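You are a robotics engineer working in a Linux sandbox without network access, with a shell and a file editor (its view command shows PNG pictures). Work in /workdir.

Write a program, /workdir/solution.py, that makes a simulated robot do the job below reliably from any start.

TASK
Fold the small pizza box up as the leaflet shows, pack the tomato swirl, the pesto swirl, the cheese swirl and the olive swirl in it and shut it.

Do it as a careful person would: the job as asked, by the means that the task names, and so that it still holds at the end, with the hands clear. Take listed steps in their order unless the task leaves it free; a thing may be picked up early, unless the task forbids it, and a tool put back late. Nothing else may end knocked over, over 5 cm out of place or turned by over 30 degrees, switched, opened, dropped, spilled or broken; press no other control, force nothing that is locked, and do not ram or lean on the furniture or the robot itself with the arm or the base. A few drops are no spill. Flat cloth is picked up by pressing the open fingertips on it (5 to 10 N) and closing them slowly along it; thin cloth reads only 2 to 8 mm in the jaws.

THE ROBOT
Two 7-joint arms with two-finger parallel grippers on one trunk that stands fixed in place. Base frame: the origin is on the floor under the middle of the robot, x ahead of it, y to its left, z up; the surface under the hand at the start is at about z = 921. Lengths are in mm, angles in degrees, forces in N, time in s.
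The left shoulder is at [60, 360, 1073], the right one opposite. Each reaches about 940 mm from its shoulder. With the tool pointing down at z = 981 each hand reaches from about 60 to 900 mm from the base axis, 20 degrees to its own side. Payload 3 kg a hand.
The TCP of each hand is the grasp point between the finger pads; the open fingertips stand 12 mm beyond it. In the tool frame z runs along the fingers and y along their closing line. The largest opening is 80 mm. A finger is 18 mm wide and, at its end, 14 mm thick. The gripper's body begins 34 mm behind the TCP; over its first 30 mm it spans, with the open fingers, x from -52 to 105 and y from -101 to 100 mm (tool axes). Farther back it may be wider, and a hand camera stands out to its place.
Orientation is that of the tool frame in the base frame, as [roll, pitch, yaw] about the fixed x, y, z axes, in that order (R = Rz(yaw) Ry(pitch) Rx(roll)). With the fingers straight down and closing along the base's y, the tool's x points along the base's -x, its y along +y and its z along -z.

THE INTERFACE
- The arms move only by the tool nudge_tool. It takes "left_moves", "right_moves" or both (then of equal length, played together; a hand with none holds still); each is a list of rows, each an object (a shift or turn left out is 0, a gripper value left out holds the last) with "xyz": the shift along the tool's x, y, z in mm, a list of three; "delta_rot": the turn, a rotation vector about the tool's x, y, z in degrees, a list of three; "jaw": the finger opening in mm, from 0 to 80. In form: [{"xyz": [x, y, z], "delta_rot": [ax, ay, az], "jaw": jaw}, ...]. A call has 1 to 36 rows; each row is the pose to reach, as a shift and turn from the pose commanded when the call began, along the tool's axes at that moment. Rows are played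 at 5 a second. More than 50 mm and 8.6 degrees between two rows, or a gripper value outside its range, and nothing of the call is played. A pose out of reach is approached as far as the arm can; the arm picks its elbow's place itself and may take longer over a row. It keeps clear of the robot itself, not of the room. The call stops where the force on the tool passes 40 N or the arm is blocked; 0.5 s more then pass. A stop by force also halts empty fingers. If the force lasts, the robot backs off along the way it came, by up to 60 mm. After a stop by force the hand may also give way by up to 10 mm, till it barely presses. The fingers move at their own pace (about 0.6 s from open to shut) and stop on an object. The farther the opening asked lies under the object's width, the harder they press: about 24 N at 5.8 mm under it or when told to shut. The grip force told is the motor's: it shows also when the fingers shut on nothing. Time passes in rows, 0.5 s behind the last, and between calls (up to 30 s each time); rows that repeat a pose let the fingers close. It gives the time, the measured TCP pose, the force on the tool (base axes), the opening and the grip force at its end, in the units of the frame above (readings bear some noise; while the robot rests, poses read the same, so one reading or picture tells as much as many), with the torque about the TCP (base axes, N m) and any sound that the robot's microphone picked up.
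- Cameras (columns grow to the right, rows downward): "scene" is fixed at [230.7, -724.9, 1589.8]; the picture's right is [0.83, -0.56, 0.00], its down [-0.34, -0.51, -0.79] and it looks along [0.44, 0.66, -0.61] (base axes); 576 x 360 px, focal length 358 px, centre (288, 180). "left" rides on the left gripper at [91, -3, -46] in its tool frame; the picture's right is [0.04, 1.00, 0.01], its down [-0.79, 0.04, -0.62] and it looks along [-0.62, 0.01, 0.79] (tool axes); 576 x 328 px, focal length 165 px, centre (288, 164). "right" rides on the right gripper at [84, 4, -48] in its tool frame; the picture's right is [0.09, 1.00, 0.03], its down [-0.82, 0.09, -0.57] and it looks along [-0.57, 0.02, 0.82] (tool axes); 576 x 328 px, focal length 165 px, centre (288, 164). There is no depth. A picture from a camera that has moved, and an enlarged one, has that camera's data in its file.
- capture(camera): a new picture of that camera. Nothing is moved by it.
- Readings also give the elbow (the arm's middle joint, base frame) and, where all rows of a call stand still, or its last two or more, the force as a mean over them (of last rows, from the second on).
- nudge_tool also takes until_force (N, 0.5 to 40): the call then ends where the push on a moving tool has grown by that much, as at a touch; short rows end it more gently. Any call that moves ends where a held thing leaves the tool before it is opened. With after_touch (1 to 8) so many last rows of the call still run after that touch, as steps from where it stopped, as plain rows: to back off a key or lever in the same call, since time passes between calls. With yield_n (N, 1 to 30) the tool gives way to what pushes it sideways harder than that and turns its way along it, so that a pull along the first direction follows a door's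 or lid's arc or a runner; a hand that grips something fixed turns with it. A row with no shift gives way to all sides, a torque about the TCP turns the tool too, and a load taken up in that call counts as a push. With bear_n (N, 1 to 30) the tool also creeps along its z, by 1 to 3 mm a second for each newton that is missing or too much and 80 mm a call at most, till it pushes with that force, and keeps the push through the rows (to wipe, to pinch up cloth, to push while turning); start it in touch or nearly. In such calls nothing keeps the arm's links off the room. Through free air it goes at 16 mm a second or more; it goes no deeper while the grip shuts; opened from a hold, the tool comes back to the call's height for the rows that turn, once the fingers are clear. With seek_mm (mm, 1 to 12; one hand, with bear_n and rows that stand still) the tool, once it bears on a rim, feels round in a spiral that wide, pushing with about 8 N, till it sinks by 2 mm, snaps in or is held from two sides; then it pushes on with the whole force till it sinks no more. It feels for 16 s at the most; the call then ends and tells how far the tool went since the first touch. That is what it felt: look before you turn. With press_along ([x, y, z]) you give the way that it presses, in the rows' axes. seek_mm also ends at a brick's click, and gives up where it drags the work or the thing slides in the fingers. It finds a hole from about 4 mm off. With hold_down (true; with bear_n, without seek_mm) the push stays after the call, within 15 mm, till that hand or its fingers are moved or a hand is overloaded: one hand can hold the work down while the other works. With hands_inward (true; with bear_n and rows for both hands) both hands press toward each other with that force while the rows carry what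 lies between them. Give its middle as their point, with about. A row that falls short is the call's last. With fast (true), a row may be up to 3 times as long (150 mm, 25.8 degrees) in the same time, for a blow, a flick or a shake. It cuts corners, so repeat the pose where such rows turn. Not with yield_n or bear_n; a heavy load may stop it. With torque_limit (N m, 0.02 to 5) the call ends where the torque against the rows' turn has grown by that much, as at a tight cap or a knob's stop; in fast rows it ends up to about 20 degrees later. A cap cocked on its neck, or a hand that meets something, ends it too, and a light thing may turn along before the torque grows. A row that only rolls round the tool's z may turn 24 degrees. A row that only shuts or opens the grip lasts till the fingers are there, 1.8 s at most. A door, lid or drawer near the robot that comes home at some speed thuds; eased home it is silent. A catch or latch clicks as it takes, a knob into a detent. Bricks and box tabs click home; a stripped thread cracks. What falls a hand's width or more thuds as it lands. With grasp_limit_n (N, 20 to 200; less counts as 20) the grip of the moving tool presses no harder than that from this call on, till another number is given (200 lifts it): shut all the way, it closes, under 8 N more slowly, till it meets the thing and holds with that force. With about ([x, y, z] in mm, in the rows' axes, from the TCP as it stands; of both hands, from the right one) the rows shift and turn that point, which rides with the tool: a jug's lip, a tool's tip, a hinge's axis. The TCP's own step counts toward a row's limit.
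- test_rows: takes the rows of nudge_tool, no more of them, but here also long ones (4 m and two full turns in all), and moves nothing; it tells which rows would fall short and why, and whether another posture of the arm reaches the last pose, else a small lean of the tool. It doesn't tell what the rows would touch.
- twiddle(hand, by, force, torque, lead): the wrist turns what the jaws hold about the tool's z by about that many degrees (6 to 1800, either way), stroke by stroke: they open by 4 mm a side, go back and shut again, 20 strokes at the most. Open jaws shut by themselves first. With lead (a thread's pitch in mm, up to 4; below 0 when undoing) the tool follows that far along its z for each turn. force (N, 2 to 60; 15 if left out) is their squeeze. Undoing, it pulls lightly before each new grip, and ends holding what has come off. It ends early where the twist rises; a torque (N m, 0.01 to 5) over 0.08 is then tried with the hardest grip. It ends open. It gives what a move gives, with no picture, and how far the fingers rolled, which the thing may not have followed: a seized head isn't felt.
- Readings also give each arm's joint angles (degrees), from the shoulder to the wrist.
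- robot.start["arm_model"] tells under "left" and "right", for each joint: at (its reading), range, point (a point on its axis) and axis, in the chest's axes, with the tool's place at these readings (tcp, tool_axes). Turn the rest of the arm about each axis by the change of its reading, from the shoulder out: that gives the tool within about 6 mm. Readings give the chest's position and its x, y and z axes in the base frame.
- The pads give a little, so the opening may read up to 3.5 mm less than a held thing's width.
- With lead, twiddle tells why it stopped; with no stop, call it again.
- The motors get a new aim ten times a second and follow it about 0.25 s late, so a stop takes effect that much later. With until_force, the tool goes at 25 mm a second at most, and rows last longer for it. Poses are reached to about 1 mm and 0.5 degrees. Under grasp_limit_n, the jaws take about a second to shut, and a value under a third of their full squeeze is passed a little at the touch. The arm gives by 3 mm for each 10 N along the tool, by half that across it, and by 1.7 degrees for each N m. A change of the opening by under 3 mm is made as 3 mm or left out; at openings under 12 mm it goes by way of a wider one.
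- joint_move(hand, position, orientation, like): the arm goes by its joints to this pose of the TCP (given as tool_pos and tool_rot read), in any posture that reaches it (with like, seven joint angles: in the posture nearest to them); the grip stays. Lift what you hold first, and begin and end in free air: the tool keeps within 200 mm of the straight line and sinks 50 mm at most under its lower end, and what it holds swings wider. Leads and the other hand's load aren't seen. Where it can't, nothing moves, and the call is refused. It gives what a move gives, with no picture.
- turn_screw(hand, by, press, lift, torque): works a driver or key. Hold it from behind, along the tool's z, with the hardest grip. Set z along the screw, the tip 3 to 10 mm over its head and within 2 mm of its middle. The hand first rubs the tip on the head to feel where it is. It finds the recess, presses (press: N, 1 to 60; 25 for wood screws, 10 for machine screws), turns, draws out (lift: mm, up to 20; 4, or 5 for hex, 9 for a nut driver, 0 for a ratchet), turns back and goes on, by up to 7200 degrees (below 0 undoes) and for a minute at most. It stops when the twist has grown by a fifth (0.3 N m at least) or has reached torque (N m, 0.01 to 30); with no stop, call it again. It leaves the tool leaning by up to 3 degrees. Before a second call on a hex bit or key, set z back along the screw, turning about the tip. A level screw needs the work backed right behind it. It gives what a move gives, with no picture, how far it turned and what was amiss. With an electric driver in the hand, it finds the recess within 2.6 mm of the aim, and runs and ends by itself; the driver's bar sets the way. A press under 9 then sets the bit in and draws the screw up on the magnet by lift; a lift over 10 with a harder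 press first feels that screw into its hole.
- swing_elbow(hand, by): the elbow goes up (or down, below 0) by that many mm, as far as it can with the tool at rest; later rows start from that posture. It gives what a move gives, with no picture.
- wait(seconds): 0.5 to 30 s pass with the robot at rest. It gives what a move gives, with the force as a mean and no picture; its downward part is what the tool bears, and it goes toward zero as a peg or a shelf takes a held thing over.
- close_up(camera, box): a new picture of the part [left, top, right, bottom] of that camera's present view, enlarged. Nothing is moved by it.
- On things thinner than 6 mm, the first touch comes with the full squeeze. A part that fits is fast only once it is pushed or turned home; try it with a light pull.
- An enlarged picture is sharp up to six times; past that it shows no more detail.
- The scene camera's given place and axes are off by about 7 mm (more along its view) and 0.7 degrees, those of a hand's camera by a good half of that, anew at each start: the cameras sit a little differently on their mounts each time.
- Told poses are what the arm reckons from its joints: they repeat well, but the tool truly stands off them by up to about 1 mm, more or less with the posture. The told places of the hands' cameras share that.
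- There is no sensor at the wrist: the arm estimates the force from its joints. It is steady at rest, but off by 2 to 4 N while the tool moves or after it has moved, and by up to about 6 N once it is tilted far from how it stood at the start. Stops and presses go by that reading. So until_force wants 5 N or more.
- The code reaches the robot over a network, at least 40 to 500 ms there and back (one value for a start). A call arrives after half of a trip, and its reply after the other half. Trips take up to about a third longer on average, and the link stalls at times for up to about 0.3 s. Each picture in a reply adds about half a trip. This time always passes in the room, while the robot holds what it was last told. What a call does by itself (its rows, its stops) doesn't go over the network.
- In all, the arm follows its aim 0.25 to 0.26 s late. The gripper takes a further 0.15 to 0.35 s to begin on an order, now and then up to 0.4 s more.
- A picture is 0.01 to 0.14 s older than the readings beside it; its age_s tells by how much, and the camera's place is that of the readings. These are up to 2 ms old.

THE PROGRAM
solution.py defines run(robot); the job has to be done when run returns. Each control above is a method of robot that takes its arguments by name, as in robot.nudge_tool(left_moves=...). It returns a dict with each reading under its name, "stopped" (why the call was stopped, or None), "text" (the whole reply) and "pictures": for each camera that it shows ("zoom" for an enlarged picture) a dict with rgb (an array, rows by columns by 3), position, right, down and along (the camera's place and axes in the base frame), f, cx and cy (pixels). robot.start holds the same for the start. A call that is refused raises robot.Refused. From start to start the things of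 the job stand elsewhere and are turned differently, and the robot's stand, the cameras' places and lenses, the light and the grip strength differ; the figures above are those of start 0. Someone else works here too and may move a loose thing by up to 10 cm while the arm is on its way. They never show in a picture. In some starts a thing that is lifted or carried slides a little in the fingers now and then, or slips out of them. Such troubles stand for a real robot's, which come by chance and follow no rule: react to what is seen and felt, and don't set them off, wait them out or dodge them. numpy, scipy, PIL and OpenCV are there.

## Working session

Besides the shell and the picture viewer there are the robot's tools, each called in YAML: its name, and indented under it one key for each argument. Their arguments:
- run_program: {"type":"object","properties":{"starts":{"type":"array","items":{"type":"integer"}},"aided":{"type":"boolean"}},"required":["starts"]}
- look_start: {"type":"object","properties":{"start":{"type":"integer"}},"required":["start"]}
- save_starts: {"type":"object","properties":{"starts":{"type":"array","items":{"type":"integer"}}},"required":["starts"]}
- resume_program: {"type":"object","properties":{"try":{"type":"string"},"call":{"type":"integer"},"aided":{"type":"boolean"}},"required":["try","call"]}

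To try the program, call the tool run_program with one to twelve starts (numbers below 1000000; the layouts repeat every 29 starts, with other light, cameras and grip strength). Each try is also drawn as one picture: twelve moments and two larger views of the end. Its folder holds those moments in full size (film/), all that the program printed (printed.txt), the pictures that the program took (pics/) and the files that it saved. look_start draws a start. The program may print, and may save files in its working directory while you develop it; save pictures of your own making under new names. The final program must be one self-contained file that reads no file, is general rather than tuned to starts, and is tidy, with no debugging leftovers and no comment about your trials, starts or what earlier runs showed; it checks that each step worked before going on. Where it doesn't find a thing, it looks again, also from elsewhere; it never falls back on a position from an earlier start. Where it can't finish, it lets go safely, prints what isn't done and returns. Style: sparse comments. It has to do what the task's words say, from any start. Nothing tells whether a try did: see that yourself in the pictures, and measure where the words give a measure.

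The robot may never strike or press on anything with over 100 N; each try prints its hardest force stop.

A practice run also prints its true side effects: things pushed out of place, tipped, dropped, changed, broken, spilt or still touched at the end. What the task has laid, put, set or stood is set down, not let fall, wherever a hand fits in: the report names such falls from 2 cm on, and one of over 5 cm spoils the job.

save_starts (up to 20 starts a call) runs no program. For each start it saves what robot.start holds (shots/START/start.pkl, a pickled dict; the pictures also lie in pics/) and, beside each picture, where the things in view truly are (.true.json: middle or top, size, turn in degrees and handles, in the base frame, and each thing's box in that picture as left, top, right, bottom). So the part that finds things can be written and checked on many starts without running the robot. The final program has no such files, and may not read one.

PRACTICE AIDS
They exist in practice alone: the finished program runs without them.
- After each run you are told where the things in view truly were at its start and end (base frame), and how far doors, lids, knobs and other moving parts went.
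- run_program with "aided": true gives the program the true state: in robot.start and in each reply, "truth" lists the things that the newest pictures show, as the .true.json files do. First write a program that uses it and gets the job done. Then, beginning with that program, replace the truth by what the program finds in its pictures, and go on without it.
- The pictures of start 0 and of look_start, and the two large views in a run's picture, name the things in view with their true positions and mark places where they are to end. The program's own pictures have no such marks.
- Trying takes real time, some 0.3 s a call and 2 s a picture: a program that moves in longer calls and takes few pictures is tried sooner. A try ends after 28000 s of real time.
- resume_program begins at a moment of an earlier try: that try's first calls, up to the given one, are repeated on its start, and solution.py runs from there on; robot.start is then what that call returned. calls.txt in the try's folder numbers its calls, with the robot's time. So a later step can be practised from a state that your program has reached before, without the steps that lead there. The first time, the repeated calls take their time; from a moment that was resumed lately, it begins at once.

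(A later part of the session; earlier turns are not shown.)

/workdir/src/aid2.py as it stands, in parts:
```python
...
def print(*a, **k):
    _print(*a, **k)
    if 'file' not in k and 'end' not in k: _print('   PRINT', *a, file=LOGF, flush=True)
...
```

```bash
cd /workdir && sed -n 420,900p solution.py
```

```text
    return Frame((x, 0, z), yaw)


def find_posts(views, edge):
    """Spots where something dark stands on the table."""
    P = edge.world(grid(np.arange(60, 620, 10), np.arange(-760, 100, 10), (0,)))
    dark = [mean_seen(views, lambda v: v.light < .68, P + Z * h, 2) for h in (25, 45, 65)]
    return P[np.mean(dark, axis=0) > .7, :2]


def over_table(edge, z):
    xs, ys = np.arange(0, 580, 3), np.arange(-500, 660, 3)
    return edge.world(grid(xs, ys, (z,))).reshape(len(xs), len(ys), 3)


def summits(P, score, least):
    found = []
    while len(found) < 4 and score.max() > least:
        found.append(P[np.unravel_index(score.argmax(), score.shape)])
        score[np.linalg.norm(P - found[-1], axis=2) < 42] = 0
    return np.reshape(found, (-1, 3))


def roundness(views, P):
    """How evenly the orange fades on all sides of each point."""
    score = seen = 0
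    for view in views:
        px = view.project(P)
        shown = lookup(view.open, px) > .99
        orange = np.log(lookup(view.orange, px, 1))
        for a in range(0, 360, 20):
            ring = [np.roll(orange, (-round(r * cos(a)), -round(r * sin(a))), (0, 1)) for r in (6, 7.5, 9.5, 11.5)]
            score += np.clip(np.maximum(ring[0] - ring[2], ring[1] - ring[3]) / .3, -1, 1) * shown / 18
        seen += shown
    return cv2.blur(score / np.maximum(seen, 2), (3, 3))


def find_swirls(views, edge):
    P = over_table(edge, 21)
    return summits(P, roundness(views, P), .72)


def spot_swirls(views, edge):
    """From afar: round orange blobs with no orange about them."""
    P = over_table(edge, 23)
    orange = mean_seen(views, lambda v: np.clip((v.tint - .39) / .12, 0, 1), P).astype(np.float32)
    r = np.hypot(*np.mgrid[-16:17, -16:17]) * 3
    disc, ring = r < 21, (r > 35) & (r < 48)
    blobs = cv2.filter2D(orange, -1, disc / disc.sum() - ring / ring.sum())
    return summits(P, blobs + roundness([v for v in views if v.side == 'left'], P), .95)


def mirrored(*points):
    return np.array([(u, v * k) for u, v in points for k in (1, -1)], float)


RIM = mirrored((201, 0), (199, 81), (148, 130), (75, 137), (0, 137), (-75, 137), (-146, 130),
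               (-200, 124), (-250, 124), (-292, 124), (-357, 66), (-357, 0))
LID_RIM = mirrored((93, 0), *[(u, 88) for u in range(-320, 100, 59)])
WING_RIM = np.vstack([LID_RIM, mirrored((-196, 124), (-252, 130), (-292, 124), (-357, 66), (-365, 0))])
EAR_RIM = np.vstack([WING_RIM, mirrored((215, 0), (199, 81), (145, 125), (-145, 125))])
PRESS_SPOTS = mirrored((174, 50), (116, 112), (60, 112), (0, 112), (-60, 112), (-116, 112),
                       (-215, 103), (-272, 103), (-336, 40))

# For each stage: the box's turn against the left arm, its rim, what must lie on the table, where each wrist goes.
STAGES = {
    'sides': (11, np.vstack([RIM, mirrored((0, 165))]), mirrored((0, 160), (-92, 87)),
              [(0, 175), (0, 20)], [(0, -175), (0, -20)]),
    'ears': (11, EAR_RIM, mirrored((-92, 87)), [(143, 150), (110, 80), (-175, 0)],
             [(255, -14), (-143, -170), (143, -170)]),
    'wings': (0, WING_RIM, [(-378, -19), (-252, -145)], [(-390, 0), (-252, 150), (-50, 88)],
              [(-252, -150), (115, -87)]),
    'pack': (0, LID_RIM, mirrored((-140, 87)), mirrored((33, 33), (-33, 33)), [(0, -100)]),
    'lid': (2, LID_RIM, [(-232, -87)], [(-470, 12), (-390, 0), (10, 30)],
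            [(237, 0), (110, -87), (0, -87), (-115, -87)])}


def placed(places, points):
    """Points of the box's frame for each of many places (x, y, yaw)."""
    (u, v), (x, y, yaw) = np.transpose(points), places.T[:, :, None]
    return np.stack([x + u * cos(yaw) - v * sin(yaw), y + u * sin(yaw) + v * cos(yaw)], -1)


def distance(P, p):
    return np.linalg.norm(P[..., :2] - p[:2], axis=-1)


def short(of, values):
    return np.maximum(0, of - values).max(-1)


class Room:
    """Where on the table the box and the hands can go."""

    def __init__(self, edge, posts, board):
        self.edge, self.posts, self.board = edge, cKDTree(np.vstack([posts, (0, -2000)])), board

    def depth(self, P):
        return (P[..., :2] - self.edge.o[:2]) @ self.edge.R[:2, 0]

    def clearance(self, P):
        return np.min([distance(P, self.board) - 145, self.posts.query(P)[0] - 20, (580 - self.depth(P)) / 2,
                       P[..., 0] - 20, *[distance(P, SHOULDER[s]) - 95 for s in SIDES]], axis=0)

    def ease(self, s, P):
        """By how much a hand there is within its reach and clear of what stands about."""
        d = distance(P, SHOULDER[s])
        return np.min([760 - d, d - 255, self.posts.query(P)[0] - 135, 520 - self.depth(P)], axis=0)

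    def stage(self, name, near=None):
        yaw, rim, borne, *wrists = STAGES[name]
        places = grid(np.arange(340, 720, 10), np.arange(-380, 80, 10), np.arange(-9, 10, 3))
        cost = np.abs(places[:, 2]) + places[:, 2] ** 2 / 6 + .03 * distance(places, vec(520, -90))
        places[:, 2] += yaw + np.degrees(np.arctan2(*(places - SHOULDER['left']).T[1::-1]))
        gaps = self.clearance(placed(places, rim))
        cost += short(30, gaps) + 6 * short(0, gaps) + 3 * short(20, self.depth(placed(places, borne)))
        for s, points in zip(SIDES, wrists):
            ease = self.ease(s, placed(places, points))
            cost += 3 * short(10, ease) + .1 * short(50, ease)
        if near:
            cost += .3 * distance(places, near.o) + 1.1 * np.abs(places[:, 2] - near.yaw)
        x, y, yaw = places[cost.argmin()]
        return Frame((x, y, 0), yaw)

    def route(self, start, goal):
        """Places (x, y, yaw) through which the flat blank can slide."""
        shape = (31, 37, 36)
        places = grid(260 + 20 * np.arange(31), 20 * np.arange(37) - 520, goal.yaw + 10 * np.arange(36))
        middles = places[:, :2].copy()
        places[:, :2] = placed(places, [(78, 0)])[:, 0]
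        rim = placed(places, RIM)
        cost = (1 + short(35, self.clearance(rim)) ** 1.5 / 20 + short(0, self.depth(rim)) / 150
                + short(90, self.depth(middles)[:, None]) / 3
                + sum(short(60, self.ease(s, rim).max(1, keepdims=True) - 60) for s in SIDES) / 30)
        cells = np.indices(shape).reshape(3, -1)
        a, b, weights = [], [], []
        for step in grid(*[(-1, 0, 1)] * 3).astype(int)[14:]:
            to = cells + step[:, None]
            ok = ((to[:2] >= 0) & (to[:2] < np.array(shape)[:2, None])).all(0)
            a.append(np.flatnonzero(ok))
            b.append(np.ravel_multi_index(to[:, ok], shape, mode='wrap'))
            weights.append((cost[a[-1]] + cost[b[-1]]) * norm(step * (1, 1, 1.7)))
        graph = coo_matrix((np.concatenate(weights), (np.concatenate(a), np.concatenate(b))), (len(cost),) * 2)
        first, last = ((distance(middles, f.world((-78, 0, 0))) + 9 * np.abs(wrap(places[:, 2] - f.yaw))).argmin()
                       for f in (start, goal))
        onward = dijkstra(graph, directed=False, indices=last, return_predecessors=True)[1]
        nodes = [first]
        while nodes[-1] != last:
            nodes.append(onward[nodes[-1]])
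        way = np.vstack([(*start.o[:2], start.yaw), places[nodes[1:-1]], (*goal.o[:2], goal.yaw)])
        way[:, 2] = np.unwrap(way[:, 2], period=360)
        way[1:-1] = gaussian_filter1d(way, .8, axis=0, mode='nearest')[1:-1]
        return way

    def stroke(self, way):
        """The two spots to press on that carry the blank farthest along a route, and how far."""
        P = placed(way[:9], PRESS_SPOTS)
        left, right = ((self.ease(s, P) > 0) & (self.depth(P) > 25) for s in SIDES)
        apart = P[:, :, None] - P[:, None]
        span = np.linalg.norm(apart[0], axis=-1)
        good = left[:, :, None] & right[:, None] & (apart[..., 1] > 170) & (span > 200)
        count = np.cumprod(good, axis=0).sum(0)
        pair = np.unravel_index((count + np.minimum(span, 340) / 130 * (count > 1)).argmax(), span.shape)
        return PRESS_SPOTS[list(pair)], count[pair]


TOE = (-9, 0, 12)
STAGGER = 35  # Hands that face each other stand this far to either side, clear of the forearms.


def ray(deg):
    return vec(cos(deg), 0, sin(deg))


def lid_point(a, reach, off=CARD / 2):
    """A point of the lid when it has swung up by a degrees, the back wall first."""
    return (vec(-91.5, 0, CARD / 2) + 51.2 * ray(180 - min(90.5, .93 * a))
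            + reach * ray(180 - a) + off * ray(270 - a))


class Hands:
    """The single moves of the folding, in the frame of the box."""

    def __init__(self, robot):
        self.robot = robot
        self.rig = Rig(robot)
        self.box = Frame((0, 0, 921), 0)
        self.angles = dict.fromkeys(CREASES, 0.)
        self.high = 140

    def lifted(self, s, z=None, pose=None):
        p, *rest = pose or self.rig.cmd[s]
        return (p + Z * max(0, self.box.o[2] + (z or self.high) + 12 - p[2]), *rest)

    def travel(self, goals):
        """Up, apart, round, together and, slowly at the last, down."""
        g = self.rig
        up = {s: self.lifted(s) for s in SIDES}
        over = {**up, **{s: self.lifted(s, pose=goal) for s, goal in goals.items()}}
        middle = np.mean([over[s][0][1] for s in SIDES])

        def apart(poses):
            return {s: (within_reach(s, p + Y * SIGN[s] * max(0, 160 - SIGN[s] * (p[1] - middle))), *rest)
                    for s, (p, *rest) in poses.items()}

        turning = max(norm(rotvec(up[s][1].T @ over[s][1])) for s in SIDES) > 35
        g.fly(up, *[apart(up), apart(over)] * turning, over, {s: self.lifted(s, 75, goals[s]) for s in goals})
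        low = {s: [goal] for s, goal in goals.items() if goal[0][2] < self.box.o[2] + 87}
        if low:
            self.play(low, mm=11)

    def play(self, ways, **options):
        if not self.rig.go(ways, **options):
            raise Failed('a hand was stopped')

    def work(self, s, way, **options):
        self.play({s: way}, **options)

    def pressed(self, s, depth):
        """The pose that presses the fingertips on the card; the arm's give makes about 2 N a millimetre."""
        p, R = self.rig.cmd[s]
        low = p[2] + 12 * R[2, 2] - np.abs(R[2, :2]) @ (9, 13.5)
        return p + Z * (self.box.o[2] + CARD - depth - low), R

    def hold(self, s, force=19):
        self.work(s, [self.pressed(s, 6)], mm=2)
        depth = 6 + np.clip((force - self.rig.force(s)[2]) / 2.5, -2, 7)
        self.work(s, [self.pressed(s, depth)], mm=2)

    def pinch(self, *sides):
        g = self.rig
        self.play({s: [(*g.cmd[s], 0)] * 4 for s in sides})
        if not all(.8 < g.last[s + '_opening'] < 7 for s in sides):
            raise Failed('the card is not between the fingers')

    def let_go(self, *sides, jaw=None):
        g = self.rig
        if jaw:
            g.go({s: [(*g.cmd[s], jaw)] * 3 for s in sides})
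        for s in sides:
            g.cmd[s] = g.pose(s)
        g.fly({s: self.lifted(s) for s in sides})

    def presser(self, p, away, lean, forward=0):
        return self.box.pose((*p, 11), turn(Y, forward) @ down(heading(-away), away, lean), 0)

    def wall_grip(self, s, u, lean=15):
        R = turn(X, -SIGN[s]) @ down(90 + 90 * np.sign(u), X * np.sign(u), lean)
        return self.box.pose((u, 87 * SIGN[s], 33), R, np.interp(self.angles[s + ' side'], [65, 86], [70, 28]))

    def slide(self, way, spots):
        """Presses on the flat blank and slides it through a list of places."""
        g, b = self.rig, self.box
        line = unit((*(spots['left'] - spots['right']), 0)) if len(spots) == 2 else Y @ b.R
        self.travel({s: self.presser(p, line * SIGN[s], 6) for s, p in spots.items()})
        self.play({s: [self.pressed(s, 4)] for s in spots}, mm=2)
        frames = [Frame((x, y, b.o[2]), yaw) for x, y, yaw in way]
        self.play({s: [(f.world(b.local(g.cmd[s][0])), f.R @ b.R.T @ g.cmd[s][1]) for f in frames] for s in spots},
                  mm=9)
        self.box = frames[-1]
        self.let_go(*spots)

    def carry(self, s, goal):
        b = self.box
        self.travel({s: self.wall_grip(s, -50), OTHER[s]: self.aside(OTHER[s], b, goal)})
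        self.pinch(s)
        p, R = self.rig.cmd[s]
        self.box = Frame((*goal.o[:2], b.o[2]), goal.yaw)
        self.work(s, [(self.box.world(b.local(p)), goal.R @ b.R.T @ R)], mm=15, deg=3)
        self.let_go(s, jaw=28)

    def aside(self, s, *places):
        y = SIGN[s] * max(SIGN[s] * f.o[1] + 330 for f in places)
        return within_reach(s, vec(places[0].o[0] - 130, y, self.box.o[2] + 230)), down(-45 * SIGN[s]), 80

    def release(self, s):
        """Eases the pressing hand off, so that the card sinks back gently, and lifts both."""
        self.work(s, [self.pressed(s, 1)], mm=4)
        self.work(s, [self.pressed(s, -9)], mm=1.5)
        self.let_go(*SIDES)

    def tilt(self, t, u, hinge, length, raised):
        """Starts a crease: t pins its flap to the table, a finger of the other hand lifts the opposite flap's edge.

        An edge that lies flat holds on the fingertip's corner only for a low lift with the finger upright.
        """
        s, k = OTHER[t], -SIGN[t]
        edge = vec(2 * hinge, 0, 0) + length * ray(raised)
        bite, top, leans = (7, 52, (4.2, 12, 36)) if raised else (5, 20, (4.2, 3, -3))

        def at(bite, z, a=0):
            r, _, z = turn(Y, -a) @ (edge + (-bite, 0, z - min(7, edge[2])))
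            R = turn(Y, -k * max(0, a - 20) / 2) @ down(0, Y * k, np.interp(z, [1, 15, 150], leans))
            return self.box.pose((u, k * (r - hinge), z), R, 50, (0, 25 * k, 12))

        way = [at(bite, -.7, a) for a in (4, 6, 9, *range(12, top + 1, 4))]
        self.travel({s: at(-13, 9), t: self.presser((u + 15 * k, -k * (hinge + 10.5)), -Y * k, 14, 11 * k)})
        self.hold(t, 21)
        self.work(s, [at(-9, 9), at(-7, 4), at(-5, -.7), at(bite, -.7), at(bite, -.7), way[0]], mm=3)
        self.work(s, way)
        self.robot.wait(seconds=4.5)
        self.work(s, way[:5:-1] + [at(-20, 0, 18)] if raised else way[::-1] + [at(bite, 0, 1), at(-12, 0, 1)])
        self.release(t)

    def tilt_tray(self, t):
        """Starts the flap's crease: t pins the flap, the other hand swings the tray up about it."""
        s, hinge = OTHER[t], self.box.world((-315.8, 0, CARD / 2))
        self.travel({s: self.wall_grip(s, 25, 25), t: self.presser((-326.3, 0), -X, 14)})
        self.pinch(s)
        self.hold(t, 21)
        p, R = self.rig.cmd[s]
        way = [(hinge + Q @ (p - hinge), Q @ R) for Q in (turn(self.box.R[:, 1], -a) for a in range(0, 49, 3))]
        self.work(s, way)
        self.robot.wait(seconds=3.5)
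        self.work(s, way[:6:-1])
        self.work(t, [self.pressed(t, -30)], mm=8)
        self.work(s, way[6::-1], mm=12)
        self.let_go(s, jaw=28)

    def fold_over(self, s, holder, hinge, out, radius, now, over):
        """Pushes a raised flap over with the shut fingers and waits for the crease to set."""
        def at(a, gap=0):
            r = gap + np.interp(a, [4, 45], [max(radius, (radius + 7) * cos(now)), radius])
            p = hinge + turn(np.cross(out, Z), a) @ (out * r - Z * CARD / 2) + Z * CARD / 2
            return self.box.pose(p, down(heading(-out), out, np.interp(a, [0, 90, 155, 178], [4, 20, 20, 0])), 0, TOE)

        start = max(4, now - 30)
        self.travel({s: at(start, 20), OTHER[s]: holder})
        self.hold(OTHER[s])
        self.work(s, [at(a) for a in np.linspace(start, over, int((over - start) / 7) + 1)], mm=10)
        self.robot.wait(seconds=5)
        self.work(s, [at(a) for a in np.linspace(over, 55, 8)] + [at(50, 25)])
        self.let_go(*SIDES)

    def push_ear(self, s, end, now, over):
        """One hand holds the far side wall; a finger of the other pushes an ear round toward its own wall."""
        k = SIGN[s]

        def at(a):
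            # A low push far out keeps the wall from tipping inward, which would jam the ear on the floor.
            radius, z, lean = (np.interp(a, [70, 100], span) for span in ((51, 36), (14, 31), (10, 0)))
            u = 88.3 + radius * cos(a) + CARD / 2 * sin(a)
            pad = 86.5 - radius * sin(a) + CARD / 2 * cos(a) + np.interp(a, [70, 100], [13.5, 0])
            jaw = 54 if a < 105 else np.interp(a, [105, 130], [106, 88.1]) - pad
            return self.box.pose(((u + 9) * end, k * (pad + jaw / 2), z), down(90 + 90 * end, Y * k, lean), jaw)

        start = min(now - 22, 60)
        self.travel({OTHER[s]: self.wall_grip(OTHER[s], -55 * end, 20), s: at(start)})
        self.pinch(OTHER[s])
        self.work(s, [at(a) for a in np.linspace(start, over, int((over - start) / 6))])
        self.robot.wait(seconds=5)
        self.work(s, [(*at(a)[:2], at(a - 14)[2]) for a in np.linspace(over, 68, 14)])
        self.let_go(*SIDES, jaw=54)

    def on_front(self, s, u, z, lean, jaw, y=0):
        """Fingers astride the front wall; y picks a spot of the hand toward the outer finger."""
        R = down(-90 * SIGN[s], X, lean)
        return self.box.pose((u, 14 * SIGN[s], z), R, jaw, (0, np.sign(R[0, 1]) * y, 12))

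    def lift_front(self, s):
        """The tray is raised for a moment so that a pad gets a full hold on the far edge."""
        t = OTHER[s]
        self.travel({t: self.wall_grip(t, -58, 22), s: self.on_front(s, 208, 9, 4.2, 50, 25)})
        self.pinch(t)
        p, R = self.rig.cmd[t]
        self.work(t, [(p + Z * 14, R)], mm=5)
        self.work(s, [self.on_front(s, u, z, 12, 50, 25) for u, z in ((206, 6), (204, 4), (192.5, 4))], mm=3)
        self.work(t, [(p, R)], mm=5)
        way = [self.on_front(s, *front_point(a, min(4, a / 3), min(4, a / 3), np.interp(a, [30, 75], [43, 37])),
                             12, 50, 25) for a in [3, *range(6, 87, 4)]]
        self.work(s, way, mm=10)
        self.robot.wait(seconds=3)
        self.work(s, way[:9:-3], mm=20)
        self.let_go(*SIDES, jaw=50)

    def roll_front(self, s):
        """Pushes the front wall upright, rolls the inner wall over the ears and squeezes the two together.

        The other hand bears on both back ears, which keeps the sides upright and so the front ears low.
        """
        g, t = self.rig, OTHER[s]
        now = vec(*[self.angles[name] for name in ('front', 'top', 'inner')]) - (3, 0, 0)
        upright = np.maximum(now + (0, 5, 4), (91, 0, 0))
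        level = upright + vec(0, .9, .1) * max(0, 180 - upright.sum())

        def pushing(angles, gap=0):
            way = sum(angles)
            if way < 90:
                p = front_point(*angles, 49) + (gap, -np.interp(way, [45, 90], [9, 17]))
            else:
                p = front_point(*angles, 32) + gap * ray(way - 90)[::2]
            return self.on_front(s, *p, 0, 32, -29.5)

        def on_ears(z, jaw):
            return self.box.pose((-84, 0, z), down(0, -X, 25), jaw)

        if now[1:].sum() < 60:
            way = [pushing(now, 14), *map(pushing, np.linspace(now, upright, 6)),
                   *map(pushing, np.linspace(upright, level, 9))]
        else:
            way = [self.on_front(s, 95.5 + 38 * cos(a), 38, 25, 50, 25) for a in range(0, 91, 10)]
            way += [self.on_front(s, 95.5, 41, lean, 50, 25) for lean in (20, 15, 10)]
            way += [self.on_front(s, 95.5, 44, 10, jaw, jaw / 2) for jaw in (44, 44, 38, 38, 32, 32)]
        self.travel({t: on_ears(62, 80), s: way[0]})
        closing = [on_ears(48 - d / 4, 80 - d) for d in (0, 7, 14, 21) for _ in range(3)]
        self.work(t, [on_ears(48, 80)] + closing, mm=2.5)
        self.work(s, way + [self.on_front(s, 95.5, z, 0, 32, 16) for z in range(44, 12, -3)], mm=5, tries=2)
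        self.work(s, [self.on_front(s, 94, 14, 0, 0, 11)] + [self.on_front(s, 88.2, 16, 0, 0)] * 5, tries=2)
        if g.last[s + '_opening'] > 22:
            raise Failed('the inner wall did not go down')
        g.fly({t: self.lifted(t, 75)}, {t: self.aside(t, self.box)})
        self.seat_tabs(s)

    def seat_tabs(self, s):
        """Leaning the pinch inward draws the tabs into their slots; the palm presses them home.

        Once they are in, the walls no longer spring against the loosened fingers.
        """
        def at(z, lean, jaw):
            return self.on_front(s, 88.2, z, lean, jaw)

        for grip, z in ((0, 4), (8, -3)) * 2:
            self.work(s, [at(13, 0, grip)] * 6 + [at(5, 0, grip), at(4, -8, grip)] + [at(z, -8, grip)] * 3,
                      mm=2, deg=2, tries=2)
            self.work(s, [at(10, -8, 15)] * 4, mm=3, tries=2)
            self.work(s, [at(12, 0, 15)] + [at(-3, 0, 15)] * 15, mm=2, deg=3, tries=2)
            if self.rig.last[s + '_gripper_force'] < .5:
                break
        self.work(s, [at(14, 0, 15)] + [at(14, 0, jaw) for jaw in (24, 40, 64) for _ in range(2)])
        self.let_go(s, jaw=64)

    def press_front(self, s):
        self.travel({s: self.on_front(s, 86, 14, 0, 40), OTHER[s]: self.aside(OTHER[s], self.box)})
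        self.seat_tabs(s)

    def lift_lid(self, s):
        """Creases the back wall, lifting by the flap, while the other hand draws the tray within reach."""
        b, t = self.box, OTHER[s]
        grip = self.wall_grip(t, 25, 30)

        def shift(a):
            return -b.R[:, 0] * np.interp(a, [50, 100], [0, 140])

        def at(a, jaw=None):
            flap = np.interp(a, [0, 100], [self.angles['flap'] - 3, 30])
            p = (vec(-91.5, 30 * SIGN[s], CARD / 2) + np.interp(a, [0, 30], [224.3, 227.3]) * ray(180 - a)
                 + 24 * ray(180 - flap - a))
            return Frame(b.o + shift(a), b.yaw).pose(p, down(-90 * SIGN[s], -X, 88 - flap - a), jaw)

        def swing(angles):
            self.play({s: [at(a) for a in angles], t: [(grip[0] + shift(a), grip[1]) for a in angles]})

        self.travel({t: grip, s: at(0, 36)})
        self.pinch(*SIDES)
        swing(range(0, 101, 4))
        self.robot.wait(seconds=5)
        swing([*range(100, 50, -4), 50])
        self.work(s, [at(50, 50)] * 3)
        self.let_go(t, jaw=28)

    def swung(self):
        return self.angles['back'] + self.angles['lid']

    def on_lid(self, s, p, y=53.5, lean=28, jaw=80):
        R = down(-90 * SIGN[s], -X, lean)
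        return self.box.pose(p + Y * 12 * SIGN[s], R, jaw, (0, np.sign(R[0, 1]) * y, 12))

    def lower_lid(self, s):
        """Pushes the lid over from behind, a finger at the back wall, till the wings are in.

        A lid that is creased already would bring its wings down on the ears, so then the wall goes up first.
        """
        g, t = self.rig, OTHER[s]
        if self.angles['lid'] > 30:
            rear = np.vstack(folded(self.angles.values()))[:, 0].min()
            rise = [self.on_lid(s, (u, 0, 46), -10, 40, 20) for u in np.linspace(rear - 60, -106, 14)]
            over = [self.on_lid(s, (jaw / 6 - 109, 0, 46), -jaw / 2, 40, min(80, jaw + 6))
                    for jaw in range(20, 81, 6) for _ in range(3)]
            onward = []
        else:
            start = np.clip(self.swung() - 9, 15, 55)
```

```bash
cd /workdir && sed -n 900,1400p solution.py
```

```text
            start = np.clip(self.swung() - 9, 15, 55)
            rise = [self.on_lid(s, lid_point(start, 170) - (17, 0, 12))]
            rise += [self.on_lid(s, lid_point(a, 170) - 14 * ray(118)) for a in np.linspace(start, 60, 8)]
            over = [self.on_lid(s, lid_point(a, np.interp(a, [75, 92, 108, 125], [158, 140, 135, 86])))
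                    for a in range(65, 138, 3)]
            onward = [self.on_lid(s, lid_point(a, 86)) for a in (144, 152)]
        self.travel({t: self.wall_grip(t, 62, 33), s: rise[0]})
        self.pinch(t)
        for way in (rise, over):
            self.work(s, way, mm=22)
            g.raise_elbow(s, 50)
        p, R = g.cmd[t]
        self.work(t, [(p, R, 28)] * 4 + [(p - R[:, 2] * 50, R), self.at_flap((150, 0, 125))], mm=25)
        self.work(s, onward + [self.on_lid(s, lid_point(a, 72.5), 40) for a in (156, 160)], mm=10, deg=3)

    def at_flap(self, p, lean=25):
        return self.box.pose(p, down(180, X, lean), 40, TOE)

    def tuck_flap(self, s):
        t, at = OTHER[s], self.at_flap

        def tuck(a, flap, reach):
            return at(lid_point(a, 173.1, 0) + reach * ray(180 - a - flap) + CARD / 2 * ray(270 - a - flap))

        self.work(t, [at((112, 0, 125)), tuck(160, 35, 37)], mm=25)
        self.work(t, [tuck(160, a, np.interp(a, [45, 120], [36, 24])) for a in range(45, 121, 15)], mm=4)
        self.play({s: [self.on_lid(s, lid_point(a, 72.5), 40) for a in range(160, 172)],
                   t: [tuck(a, 120, 24) for a in range(160, 172)]})
        self.work(t, [at((100, 0, 63)), at((100, 0, 105), 15), at((60, 0, 105), 10)], mm=15)

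    def press_lid(self, s):
        self.work(s, [self.at_flap((60, 0, 59), 10)], mm=4)
        self.robot.wait(seconds=6)
        self.let_go(*SIDES)


def front_point(wall, top, inner, reach):
    """(u, z) of a point on the inner wall's outer face, with the three front creases at these angles."""
    way = wall + top + inner
    return (vec(91.5, 0, CARD / 2) + 51 * ray(wall) + 7.1 * ray(wall + top)
            + reach * ray(way) + CARD / 2 * ray(way - 90))[::2]


def within_reach(s, p, most=760):
    d, most = distance(p, SHOULDER[s]), min(most, 88 + np.sqrt(705 ** 2 - (p[2] + 207 - SHOULDER[s][2]) ** 2))
    return p + (p - SHOULDER[s]) * (1, 1, 0) * (np.clip(d, 290, most) / d - 1)


LOOKOUTS = (((420, 230, 0), (420, -230, 0)),
            ((450, 160, -70), (450, -330, 60)),
            ((660, 160, -110), (660, -290, 160)))
CARD_TINT = .3
MOUNT_PLAY = np.tile((3, 3, 5, .4, .4, .4), 2)


def mount_of(q, view):
    """The last twelve of the fitted figures shift and turn the hands' cameras."""
    return view.mount + {'left': q[-12:-6], 'right': q[-6:], 'scene': 0}[view.side]


class Job(Hands):
    """Looks, decides on the next move and checks what it did."""

    def __init__(self, robot):
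        super().__init__(robot)
        self.mounts = dict.fromkeys((*SIDES, 'scene'), np.zeros(6))
        self.gains = dict.fromkeys(self.mounts, 1)
        self.room = None
        self.focus = -78
        self.doubt = 8
        self.kept = []
        self.size = vec(53, 25.5)

    def snap(self, camera):
        picture = self.robot.capture(camera=camera)['pictures'][camera]
        hand = (*self.rig.pose(camera), self.rig.last[camera + '_opening']) if camera in SIDES else None
        return picture, camera, hand

    def view(self, shot, kind=View):
        return kind(*shot, self.box.o[2], self.mounts[shot[1]], self.gains[shot[1]])

    def fit_box(self, views, place, moved=(), search=0):
        """The match, place and crease angles that best explain the views, from a guess."""
        def bodies(q):
            return [Frame(q[:3], q[3]).world(b) for b in folded(q[4:])]

        angles = list(self.angles.values())
        for span in (search, search / 5) if search else ():
            steps = np.linspace(-span, span, 15)
            place = best_place(views, folded(angles), place.o[2], place.o[0] + steps, place.o[1] + steps,
                               place.yaw + steps / 3)
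        bent = {c for c, a in self.angles.items() if a > 8}
        bent |= {'back'} if bent else set()
        spread = [12, 12, self.doubt, 5, *[12 if c in moved else 2 * (c in bent) for c in CREASES],
                  *MOUNT_PLAY * (self.doubt > 0)]
        q, _, match = fit_outline(views, bodies, [*place.o, place.yaw, *angles, *0 * MOUNT_PLAY], spread,
                                  mounts=mount_of)
        for i in map(CREASES.index, moved):
            trials = np.tile(q, (35, 1))
            trials[:, 4 + i] = np.arange(0, 140, 4)
            q = max(trials, key=lambda t: sum(v.agreement(bodies(t)) for v in views) - abs(t[4 + i] - angles[i]))
        if moved:
            q, _, match = fit_outline(views, bodies, q, spread, (5, 3, 2.5))
        return match.mean(), Frame(q[:3], wrap(q[3])), dict(zip(CREASES, q[4:]))

    def survey(self, moved=()):
        """Finds the box, and at first the rest of the scene, from high above the table."""
        for shift in (0, 70, -70):
            shots = []
            for stands in LOOKOUTS:
                self.travel({s: (vec(x, y + shift, 1250), turn(Z, yaw) @ down(0, X, 25), 80)
                             for s, (x, y, yaw) in zip(SIDES, stands)})
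                shots += [self.snap(s) for s in SIDES]
            if not self.room:
                views = [self.view(shot, PastryView) for shot in shots]
                edge = find_table_edge(views, self.box.o[2])
                swirls = spot_swirls(views, edge)
                if len(swirls) < (3 if shift else 4) or distance(swirls, swirls.mean(0)).max() > 190:
                    continue
                self.room = Room(edge, find_posts(views[3::2], edge), swirls.mean(0))
            views = [self.view(shot) for shot in shots + [self.snap('scene')]]
            place = best_place(views, folded(self.angles.values()), self.box.o[2],
                               np.arange(300, 900, 25), np.arange(-500, 250, 25), np.arange(0, 360, 10))
            match, *found = max((self.fit_box(views, p, moved, 35)
                                 for p in (place, Frame(place.world((-156, 0, 0)), place.yaw + 180))),
                                key=lambda f: f[0])
            if match > .35:
                self.box, self.angles = found
                return views
        raise Failed('the box or the swirls are not to be seen')

    def viewpoints(self):
        line = turn(Z, np.clip(wrap(2 * self.box.yaw) / 2, -45, 20)) @ Y
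        middle = self.box.world((self.focus, 0, self.high + 50))
        for s in SIDES:
            p = middle + 115 * SIGN[s] * line
            middle += within_reach(s, p, 735) - p
        return {s: (middle + 88 * k * line, down(heading(-k * line), k * line, 8), 80) for s, k in SIGN.items()}

    def look(self, *moved):
        """Measures the box anew, above all the creases named."""
        for _ in range(4):
            aimed = self.box
            self.travel(self.viewpoints())
            views = [self.view(self.snap(s)) for s in SIDES]
            found = self.fit_box(views, aimed, moved)
            for search in (35, 150):
                if found[0] < .72:
                    found = max(found, self.fit_box(views, aimed, moved, search), key=lambda f: f[0])
            if found[0] < .55:
                self.survey(moved)
                continue
            _, self.box, self.angles = found
            if distance(aimed.o, self.box.o) < 60:
                return
        raise Failed('the box cannot be measured')

    def attempt(self, move, *args, expect=None):
        """Makes a move, gets the hands free if it goes wrong, and looks at what came of it."""
        try:
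            move(*args)
            worked = True
        except Failed as trouble:
            print('A move failed:', trouble)
            self.get_clear()
            worked = False
        self.angles.update(expect or {})
        self.look(*expect or ())
        return worked

    def get_clear(self):
        g = self.rig
        g.carrying = False
        for _ in range(3):
            g.cmd = {s: g.pose(s) for s in SIDES}
            jaws = {s: max(g.last[s + '_opening'], 64) if g.last[s + '_opening'] > .8 else None for s in SIDES}
            try:
                if g.go({s: [(*g.cmd[s], jaws[s])] * 5 + [self.lifted(s)] for s in SIDES}, mm=20):
                    break
            except Failed as trouble:
                print('A move failed:', trouble)

    def feel_height(self, *sides):
        g, b, heights = self.rig, self.box, []
        for s in sides:
            spots = b.world(grid((-230, -115, 0), (0,), (CARD,)))
            p = spots[np.minimum(self.room.ease(s, spots[:, :2]), self.room.depth(spots) - 60).argmax()]
            reach = 6 + 4 * self.doubt
            self.travel({s: (p + Z * (12 + reach), down(0), 0), OTHER[s]: self.aside(OTHER[s], Frame(p, 0))})
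            if g.go({s: [(p + Z * (12 - reach), down(0))]}, mm=2.5, until_force=7):
                raise Failed('the table is not where it was seen')
            heights.append(g.spot(s)[2] - CARD)
            self.let_go(s)
        b.o[2] = np.mean(heights)

    def calibrate(self):
        """Finds how the hands' cameras sit by viewing the flat blank from all round."""
        b, shots = self.box, []
        for s in SIDES:
            p = within_reach(s, b.world((-60, 0, 0)), 660)
            for i, (swing, z, lean) in enumerate(((90, 152, 0), (0, 230, 10), (-90, 152, -5), (-175, 220, 0))):
                yaw = heading(p - SHOULDER[s]) + swing * SIGN[s]
                pose = p + Z * z, down(yaw, turn(Z, yaw) @ X, lean), 80
                move = self.rig.fly if i else self.travel
                move({s: pose, OTHER[s]: self.aside(OTHER[s], Frame(p - 50 * Y * SIGN[s], 0))})
                shots.append(self.snap(s))
        views = [self.view(shot) for shot in shots]
        flat = folded(self.angles.values())
        q, _, match = fit_outline(views, lambda q: [Frame((*q[:2], b.o[2]), q[2]).world(body) for body in flat],
                                  [*b.o[:2], b.yaw, *0 * MOUNT_PLAY], [10, 10, 3, *MOUNT_PLAY], mounts=mount_of)
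        if match.reshape(2, -1).mean(1).min() > .55 and match.min() > .4:
            self.mounts.update({view.side: mount_of(q, view) for view in views})
            self.doubt = 0

    def off(self, goal):
        return distance(self.box.o, goal.o) + 3 * abs(wrap(self.box.yaw - goal.yaw))

    def lay_out(self):
        """Slides the blank to where both hands can work on it."""
        views = self.survey()
        floor = self.box.world(grid(range(-70, 71, 10), range(-70, 71, 10), (CARD,)))
        for camera in self.gains:
            tint = np.median(mean_seen([v for v in views if v.side == camera], lambda v: v.tint, floor))
            self.gains[camera] = CARD_TINT / tint if tint > .1 else 1
        for _ in range(3):
            before = self.box
            self.feel_height('right')
            self.doubt = .01
            self.look()
            if self.off(before) < 40:
                break
        goal = self.room.stage('sides', self.room.stage('ears'))
        for _ in range(14):
            if self.off(goal) > 18:
                way = self.room.route(self.box, goal)
                spots, count = self.room.stroke(way)
                if count > 1:
                    self.attempt(self.slide, way[1:count], dict(zip(SIDES, spots)))
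                else:
                    step = 90 * unit(goal.world((-78, 0, 0))[:2] - self.box.world((-78, 0, 0))[:2])
                    self.attempt(self.slide, [way[0] + (*step, 0)], {'right': vec(-60, 0)})
            elif self.doubt:
                self.feel_height(*SIDES)
                self.attempt(self.calibrate)
            else:
                self.focus = -20
                return
        raise Failed('the blank would not go to its place')

    def bring(self, goal):
        for _ in range(3):
            if self.off(goal) > 18:
                self.attempt(self.carry, 'left', goal)

    def begin_pair(self, part, *where):
        """Raises two opposite flaps, each by way of the other, far enough for a finger to get under them."""
        for enough in np.linspace(11, 8, 9):
            s, t = sorted(SIDES, key=lambda side: self.angles[side + part])
            if self.angles[s + part] > enough:
                return
            if self.angles[t + part] < 7:
                self.attempt(self.tilt, t, *where, 0)
            raised = max(4, self.angles[t + part])
            self.attempt(self.tilt, s, *where, raised, expect={s + part: 18, t + part: raised + 5})
        raise Failed('the%ss will not come off the table' % part)

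    def crease(self, name, target, limit, move):
        """Folds past the target, by as much as the card has been springing back, until the crease rests there."""
        over = 0
        for _ in range(5):
            now = self.angles[name]
            if now > target - 5 or (over == limit and now > target - 15):
                return
            over = min(limit, max(target / np.median(self.kept or .58), over + 6 * (now > target - 20)))
            if self.attempt(*move(), now, over, expect={name: over * np.median(self.kept or .58)}):
                self.kept += [self.angles[name] / over] * int(.42 < self.angles[name] / over < .85)
        if self.angles[name] < target - 20:
            raise Failed('the %s will not stay folded' % name)

    def fold_sides(self):
        self.begin_pair(' side', 0, 86.5, 51)
        for s, k in SIGN.items():
            self.crease(s + ' side', 83, 142, lambda: (
                self.fold_over, s, self.presser((15 * k, -40 * k), -Y * k, 8), vec(-15 * k, 86.5 * k, 0), Y * k, 42))

    def fold_ears(self):
        self.bring(self.room.stage('ears', self.box))
        for end, name, target, limit in ((1, ' front ear', 83, 155), (-1, ' back ear', 97, 170)):
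            for s in SIDES:
                self.crease(s + name, target, limit, lambda: (self.push_ear, s, end))

    def fold_front(self):
        for _ in range(6):
            if self.angles['front'] < 28:
                self.attempt(self.lift_front, 'right', expect={'front': 47})
                continue
            move = self.press_front if self.angles['front'] > 70 else self.roll_front
            upright = dict.fromkeys(
                ('front', 'top', 'inner', 'left side', 'right side', 'left front ear', 'right front ear'), 89)
            if self.attempt(move, 'right', expect=upright) and self.angles['front'] > 70:
                self.angles.update(upright)
                return
        raise Failed('the tabs do not hold the front wall')

    def fold_lid(self):
        self.focus = -190
        self.bring(self.room.stage('wings'))
        self.begin_pair(' wing', -244, 82.2, 42.3)
        for enough in (15, 9, 7, 6, 5):
            if self.angles['flap'] < enough:
                self.attempt(self.tilt_tray, 'left', expect={'flap': 18})
        if self.angles['flap'] < 5:
            raise Failed('the flap will not come off the table')
        self.crease('flap', 72, 150, lambda: (
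            self.fold_over, 'left', self.presser((-190, 0), X, 16), vec(-315.8, 0, 0), -X, 34))
        for s, k in SIGN.items():
            self.crease(s + ' wing', 97, 172, lambda: (
                self.fold_over, s, self.presser((STAGGER * k - 244, -35 * k), -Y * k, 16),
                vec(-STAGGER * k - 244, 82.2 * k, 0), Y * k, 34))

    def fit_swirl(self, views, p):
        """(x, y, foot, width, height) of the swirl near p, and each view's match. On the card its foot is in shade."""
        u, v, _ = self.box.local((*p[:2], 0))
        if -316 < u < 90 and abs(v) < 87:
            guess, spread, shade = (*p[:2], self.box.o[2] + CARD, *self.size), (8, 8, 0, 0, 0), vec(0, 0, 6, -1, -6)
        else:
            guess, spread, shade = (*p[:2], self.box.o[2] + 8, *self.size), (8, 8, 6, 4, 1.5), 0
        q, _, match = fit_outline(views, lambda q: [bun(*q + shade)], guess, spread)
        return q, match

    def see_swirls(self, spot):
        z, views = self.box.o[2], []
        yaw = heading(spot - SHOULDER['left'])
        for k in (1, -1):
            p = within_reach('left', vec(*spot[:2], z + 175) + turn(Z, yaw) @ vec(30, 35 * k, 0), 735)
            self.travel({'left': (p, down(yaw - 15 * k), 80), 'right': self.aside('right', self.box, Frame(p, 0))})
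            views.append(self.view(self.snap('left'), PastryView))
        fits = [self.fit_swirl(views, p) for p in find_swirls(views, self.room.edge)]
        return [(q, views) for q, match in fits
                if match.mean() > .35 and 40 < q[3] < 66 and q[2] < z + 24 and distance(q, spot) < 190]

    def grasp_for(self, swirl, others):
        """The turn of the hand that leaves the fingers the most room."""
        p, width = vec(*swirl[:2], swirl[2] + 7), swirl[3]
        back = unit((SHOULDER['left'] - p) * (1, 1, 0))
        lean = np.clip((distance(p, SHOULDER['left']) - 765) / 3.6, 0, 25)
        card = np.vstack([np.linspace(b, np.roll(b, 1, axis=0), 20).reshape(-1, 3)
                          for b in folded(self.angles.values())])
        things = np.vstack([self.box.world(card[card[:, 2] > 20])] + [bun(*q) for q in others])

        def room(yaw):
            near = np.abs((things - p) @ turn(Z, yaw))[:, :2] - (0, width / 2 + 13)
            return min(12, np.linalg.norm(np.maximum(np.abs(near) - (9, 7), 0), axis=1).min())

        turned = max(range(-85, 86, 5), key=lambda a: room(heading(-back) + a) - abs(a) * (1 + lean / 4) / 40)
        R = down(heading(-back) + turned, back, lean)
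        return p - 12 * R[:, 2], R, lean

    def transfer(self, swirl, views, others, spot):
        """Takes a swirl with a light squeeze and sets it down at a spot of the tray. True if it got there in hand."""
        g, s = self.rig, 'left'
        p, R, _ = self.grasp_for(swirl, others)
        self.travel({s: (p + Z * 70, R, 80)})
        views = views + [self.view(self.snap(s), PastryView)]
        swirl, match = self.fit_swirl(views, swirl)
        if match[-1] < .4:
            return False
        p, R, lean = self.grasp_for(swirl, others)
        width, in_hand = swirl[3], (bun(*swirl) - p) @ R

        def at(z):
            return self.box.pose((*spot, z), down(45))

        def set_down(q, Q, *_):
            g.carrying = True
            held = g.go({s: [(q + Z * 4, Q), (q, Q)]}, mm=8)
            g.carrying = False
            self.work(s, [(*g.cmd[s], width + 5)] * 5 + [self.lifted(s, 60)], mm=12)
            return held

        self.work(s, [(*g.cmd[s], width + 11)] * 2 + [(p + Z * 30, R)], mm=10)
        match = self.fit_swirl(views + [self.view(self.snap(s), PastryView)], swirl)[1]
        if match[-1] < .4:
            return False
        self.work(s, [(p, R)], mm=4, until_force=7)
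        self.work(s, [(p, R, width - 4)] * 2)
        self.robot.wait(seconds=1.5)
        self.work(s, [self.lifted(s, 78)], mm=15)
        try:
            for _ in range(3):
                self.work(s, g.sweep(s, g.cmd[s], at(78), 20), mm=25)
                if self.check_load(s, in_hand):
                    return set_down(*at(CARD + 8 + width / 2 * sin(lean)))
        except Failed as trouble:
            print('A move failed:', trouble)
        self.work(s, g.sweep(s, g.cmd[s], self.lifted(s, 78, (p, R)), 20), mm=25)
        set_down(p, R)
        return False

    def check_load(self, s, in_hand):
        """Makes sure that the swirl is still held. True if the tray is still under it."""
        shot, aimed, (p, R) = self.snap(s), self.box, self.rig.pose(s)
        slid, _, match = fit_outline([self.view(shot, PastryView)], lambda q: [p + (in_hand + q) @ R.T], (0, 0, 0),
                                     (3, 1, 3))
        if match[0] < .55 and self.rig.last[s + '_gripper_force'] < .35:
            raise Failed('the swirl has left the fingers')
        views = [self.view(shot), self.view(self.snap(OTHER[s]))]
        views[0].hide(p + (in_hand * 1.2 - in_hand.mean(0) * .2 + slid) @ R.T)
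        found = self.fit_box(views, aimed)
        if found[0] < .6:
            found = max(found, self.fit_box(views, aimed, search=150), key=lambda f: f[0])
        if found[0] > .5:
            self.box = found[1]
        return self.off(aimed) < 12

    def pack(self):
        places, laid = [self.room.board], set()
        self.bring(self.room.stage('pack', self.box))
        for _ in range(12):
            swirls = []
            for place in places:
                if len(swirls) < 4:
                    for q, views in self.see_swirls(place):
                        swirls += [(q, views)] * all(distance(q, known) > 30 for known, _ in swirls)
            if swirls and not laid:
                self.size = np.median([q[3:] for q, _ in swirls], axis=0)
            half = self.size[0] / 2
            free, loose = {(1, 1), (1, -1), (-1, 1), (-1, -1)}, []
            for q, views in swirls:
                at = self.box.local(q[:3])[:2]
                if tuple(np.sign(at)) in laid & free and half - 3 < np.abs(at).min() and np.abs(at).max() < 75 - half:
                    free.remove(tuple(np.sign(at)))
                else:
                    loose.append((q, views))
            if not free:
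                return
            laid -= free
            if loose:
                q, views = min(loose, key=lambda item: distance(item[0], self.box.o))
                others = [other for other, _ in swirls if other is not q]
                corner = max(free, key=lambda c: distance(self.box.world((*c, 0)), self.room.board))
                try:
                    if self.transfer(q, views, others, vec(*corner) * max(32, half + 3)):
                        laid.add(corner)
                except Failed as trouble:
                    print('A move failed:', trouble)
                    self.get_clear()
            else:
                self.look()
            between = (self.box.o + self.room.board) / 2
            places = [self.box.o, self.room.board, between, between - 200 * X, self.room.board + 150 * Y,
                      self.room.board - 200 * X, between + 120 * X]
        raise Failed('not all four swirls are in the box')

    def close_lid(self):
        if self.swung() < 168:
            self.lower_lid('left')
            self.tuck_flap('left')
        else:
            self.travel({'left': self.aside('left', self.box), 'right': self.at_flap((60, 0, 105), 10)})
        self.press_lid('right')

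    def is_shut(self):
        """A shut box shows a plain block's outline; a wing or flap left outside would spoil it."""
        def bodies(q):
            angles = {**dict.fromkeys(CREASES, 90), 'back': 88, 'lid': q[3]}
            return [Frame((*q[:2], b.o[2]), q[2]).world(body) for body in folded(angles.values())]

        b, views = self.box, [self.view(self.snap(s)) for s in SIDES]
        q, _, match = fit_outline(views, bodies, (*b.o[:2], b.yaw, 89), (10, 10, 4, 5))
        return match.mean() > .8 and q[3] > 89

    def shut(self):
        self.look()
        for _ in range(6):
            if self.swung() < 22:
                self.bring(self.room.stage('lid', self.box))
                self.focus, self.high = -60, 220
                self.attempt(self.lift_lid, 'left', expect={'back': 33})
                continue
            self.focus, self.high = 0, max(220, np.vstack(folded(self.angles.values()))[:, 2].max() + 45)
            self.attempt(self.close_lid, expect={'back': 88, 'lid': 91, 'flap': 90})
            if self.swung() > 160 and self.is_shut():
                return
        raise Failed('the lid is not shut')


def run(robot):
    job = Job(robot)
    steps = [('laying out the blank', job.lay_out), ('the sides', job.fold_sides), ('the ears', job.fold_ears),
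             ('the front wall', job.fold_front), ('the wings and flap', job.fold_lid),
             ('packing the swirls', job.pack), ('shutting the lid', job.shut)]
    for i, (_, step) in enumerate(steps):
        try:
            step()
        except Exception as trouble:
            job.get_clear()
            print('Stopped: %s. Not done: %s.' % (trouble, ', '.join(name for name, _ in steps[i:])))
            return
    print('The box is folded, packed and shut.')
```

```bash
cd /workdir && cat > tmp/unused.py <<'E'
import ast,re,collections
src=open('solution.py').read(); t=ast.parse(src)
words=collections.Counter(re.findall(r'[A-Za-z_]\w*',src))
for n in ast.walk(t):
    if isinstance(n,(ast.FunctionDef,ast.ClassDef)) and words[n.name]<2: print('unused def',n.name,n.lineno)
    if isinstance(n,(ast.Import,ast.ImportFrom)):
        for a in n.names:
            if words[(a.asname or a.name).split('.')[0]]<2: print('unused import',a.name)
    if isinstance(n,ast.Attribute) and isinstance(n.ctx,ast.Store) and words[n.attr]<2: print('unused attr',n.attr,n.lineno)
for n in t.body:
    if isinstance(n,ast.Assign):
        for m in ast.walk(n):
            if isinstance(m,ast.Name) and isinstance(m.ctx,ast.Store) and words[m.id]<2: print('unused global',m.id)
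for f in ast.walk(t):
    if isinstance(f,ast.FunctionDef):
        st={m.id:m.lineno for m in ast.walk(f) if isinstance(m,ast.Name) and isinstance(m.ctx,ast.Store)}
        for a in f.args.args: st[a.arg]=a.lineno
        ld={m.id for m in ast.walk(f) if isinstance(m,ast.Name) and isinstance(m.ctx,ast.Load)}
        for k,l in st.items():
            if k not in ld and k not in('_','self'): print('unused local',f.name,k,l)
at_st={(n.attr) for n in ast.walk(t) if isinstance(n,ast.Attribute) and isinstance(n.ctx,ast.Store)}
at_ld={(n.attr) for n in ast.walk(t) if isinstance(n,ast.Attribute) and isinstance(n.ctx,ast.Load)}
print('attrs never loaded',at_st-at_ld)
E
python3 tmp/unused.py; grep -nE 'print|open\(|truth|imwrite|save' solution.py
```

```text
unused def run 1387
attrs never loaded set()
1063:            print('A move failed:', trouble)
1080:                print('A move failed:', trouble)
1294:            print('A move failed:', trouble)
1345:                    print('A move failed:', trouble)
1397:            print('Stopped: %s. Not done: %s.' % (trouble, ', '.join(name for name, _ in steps[i:])))
1399:    print('The box is folded, packed and shut.')
```

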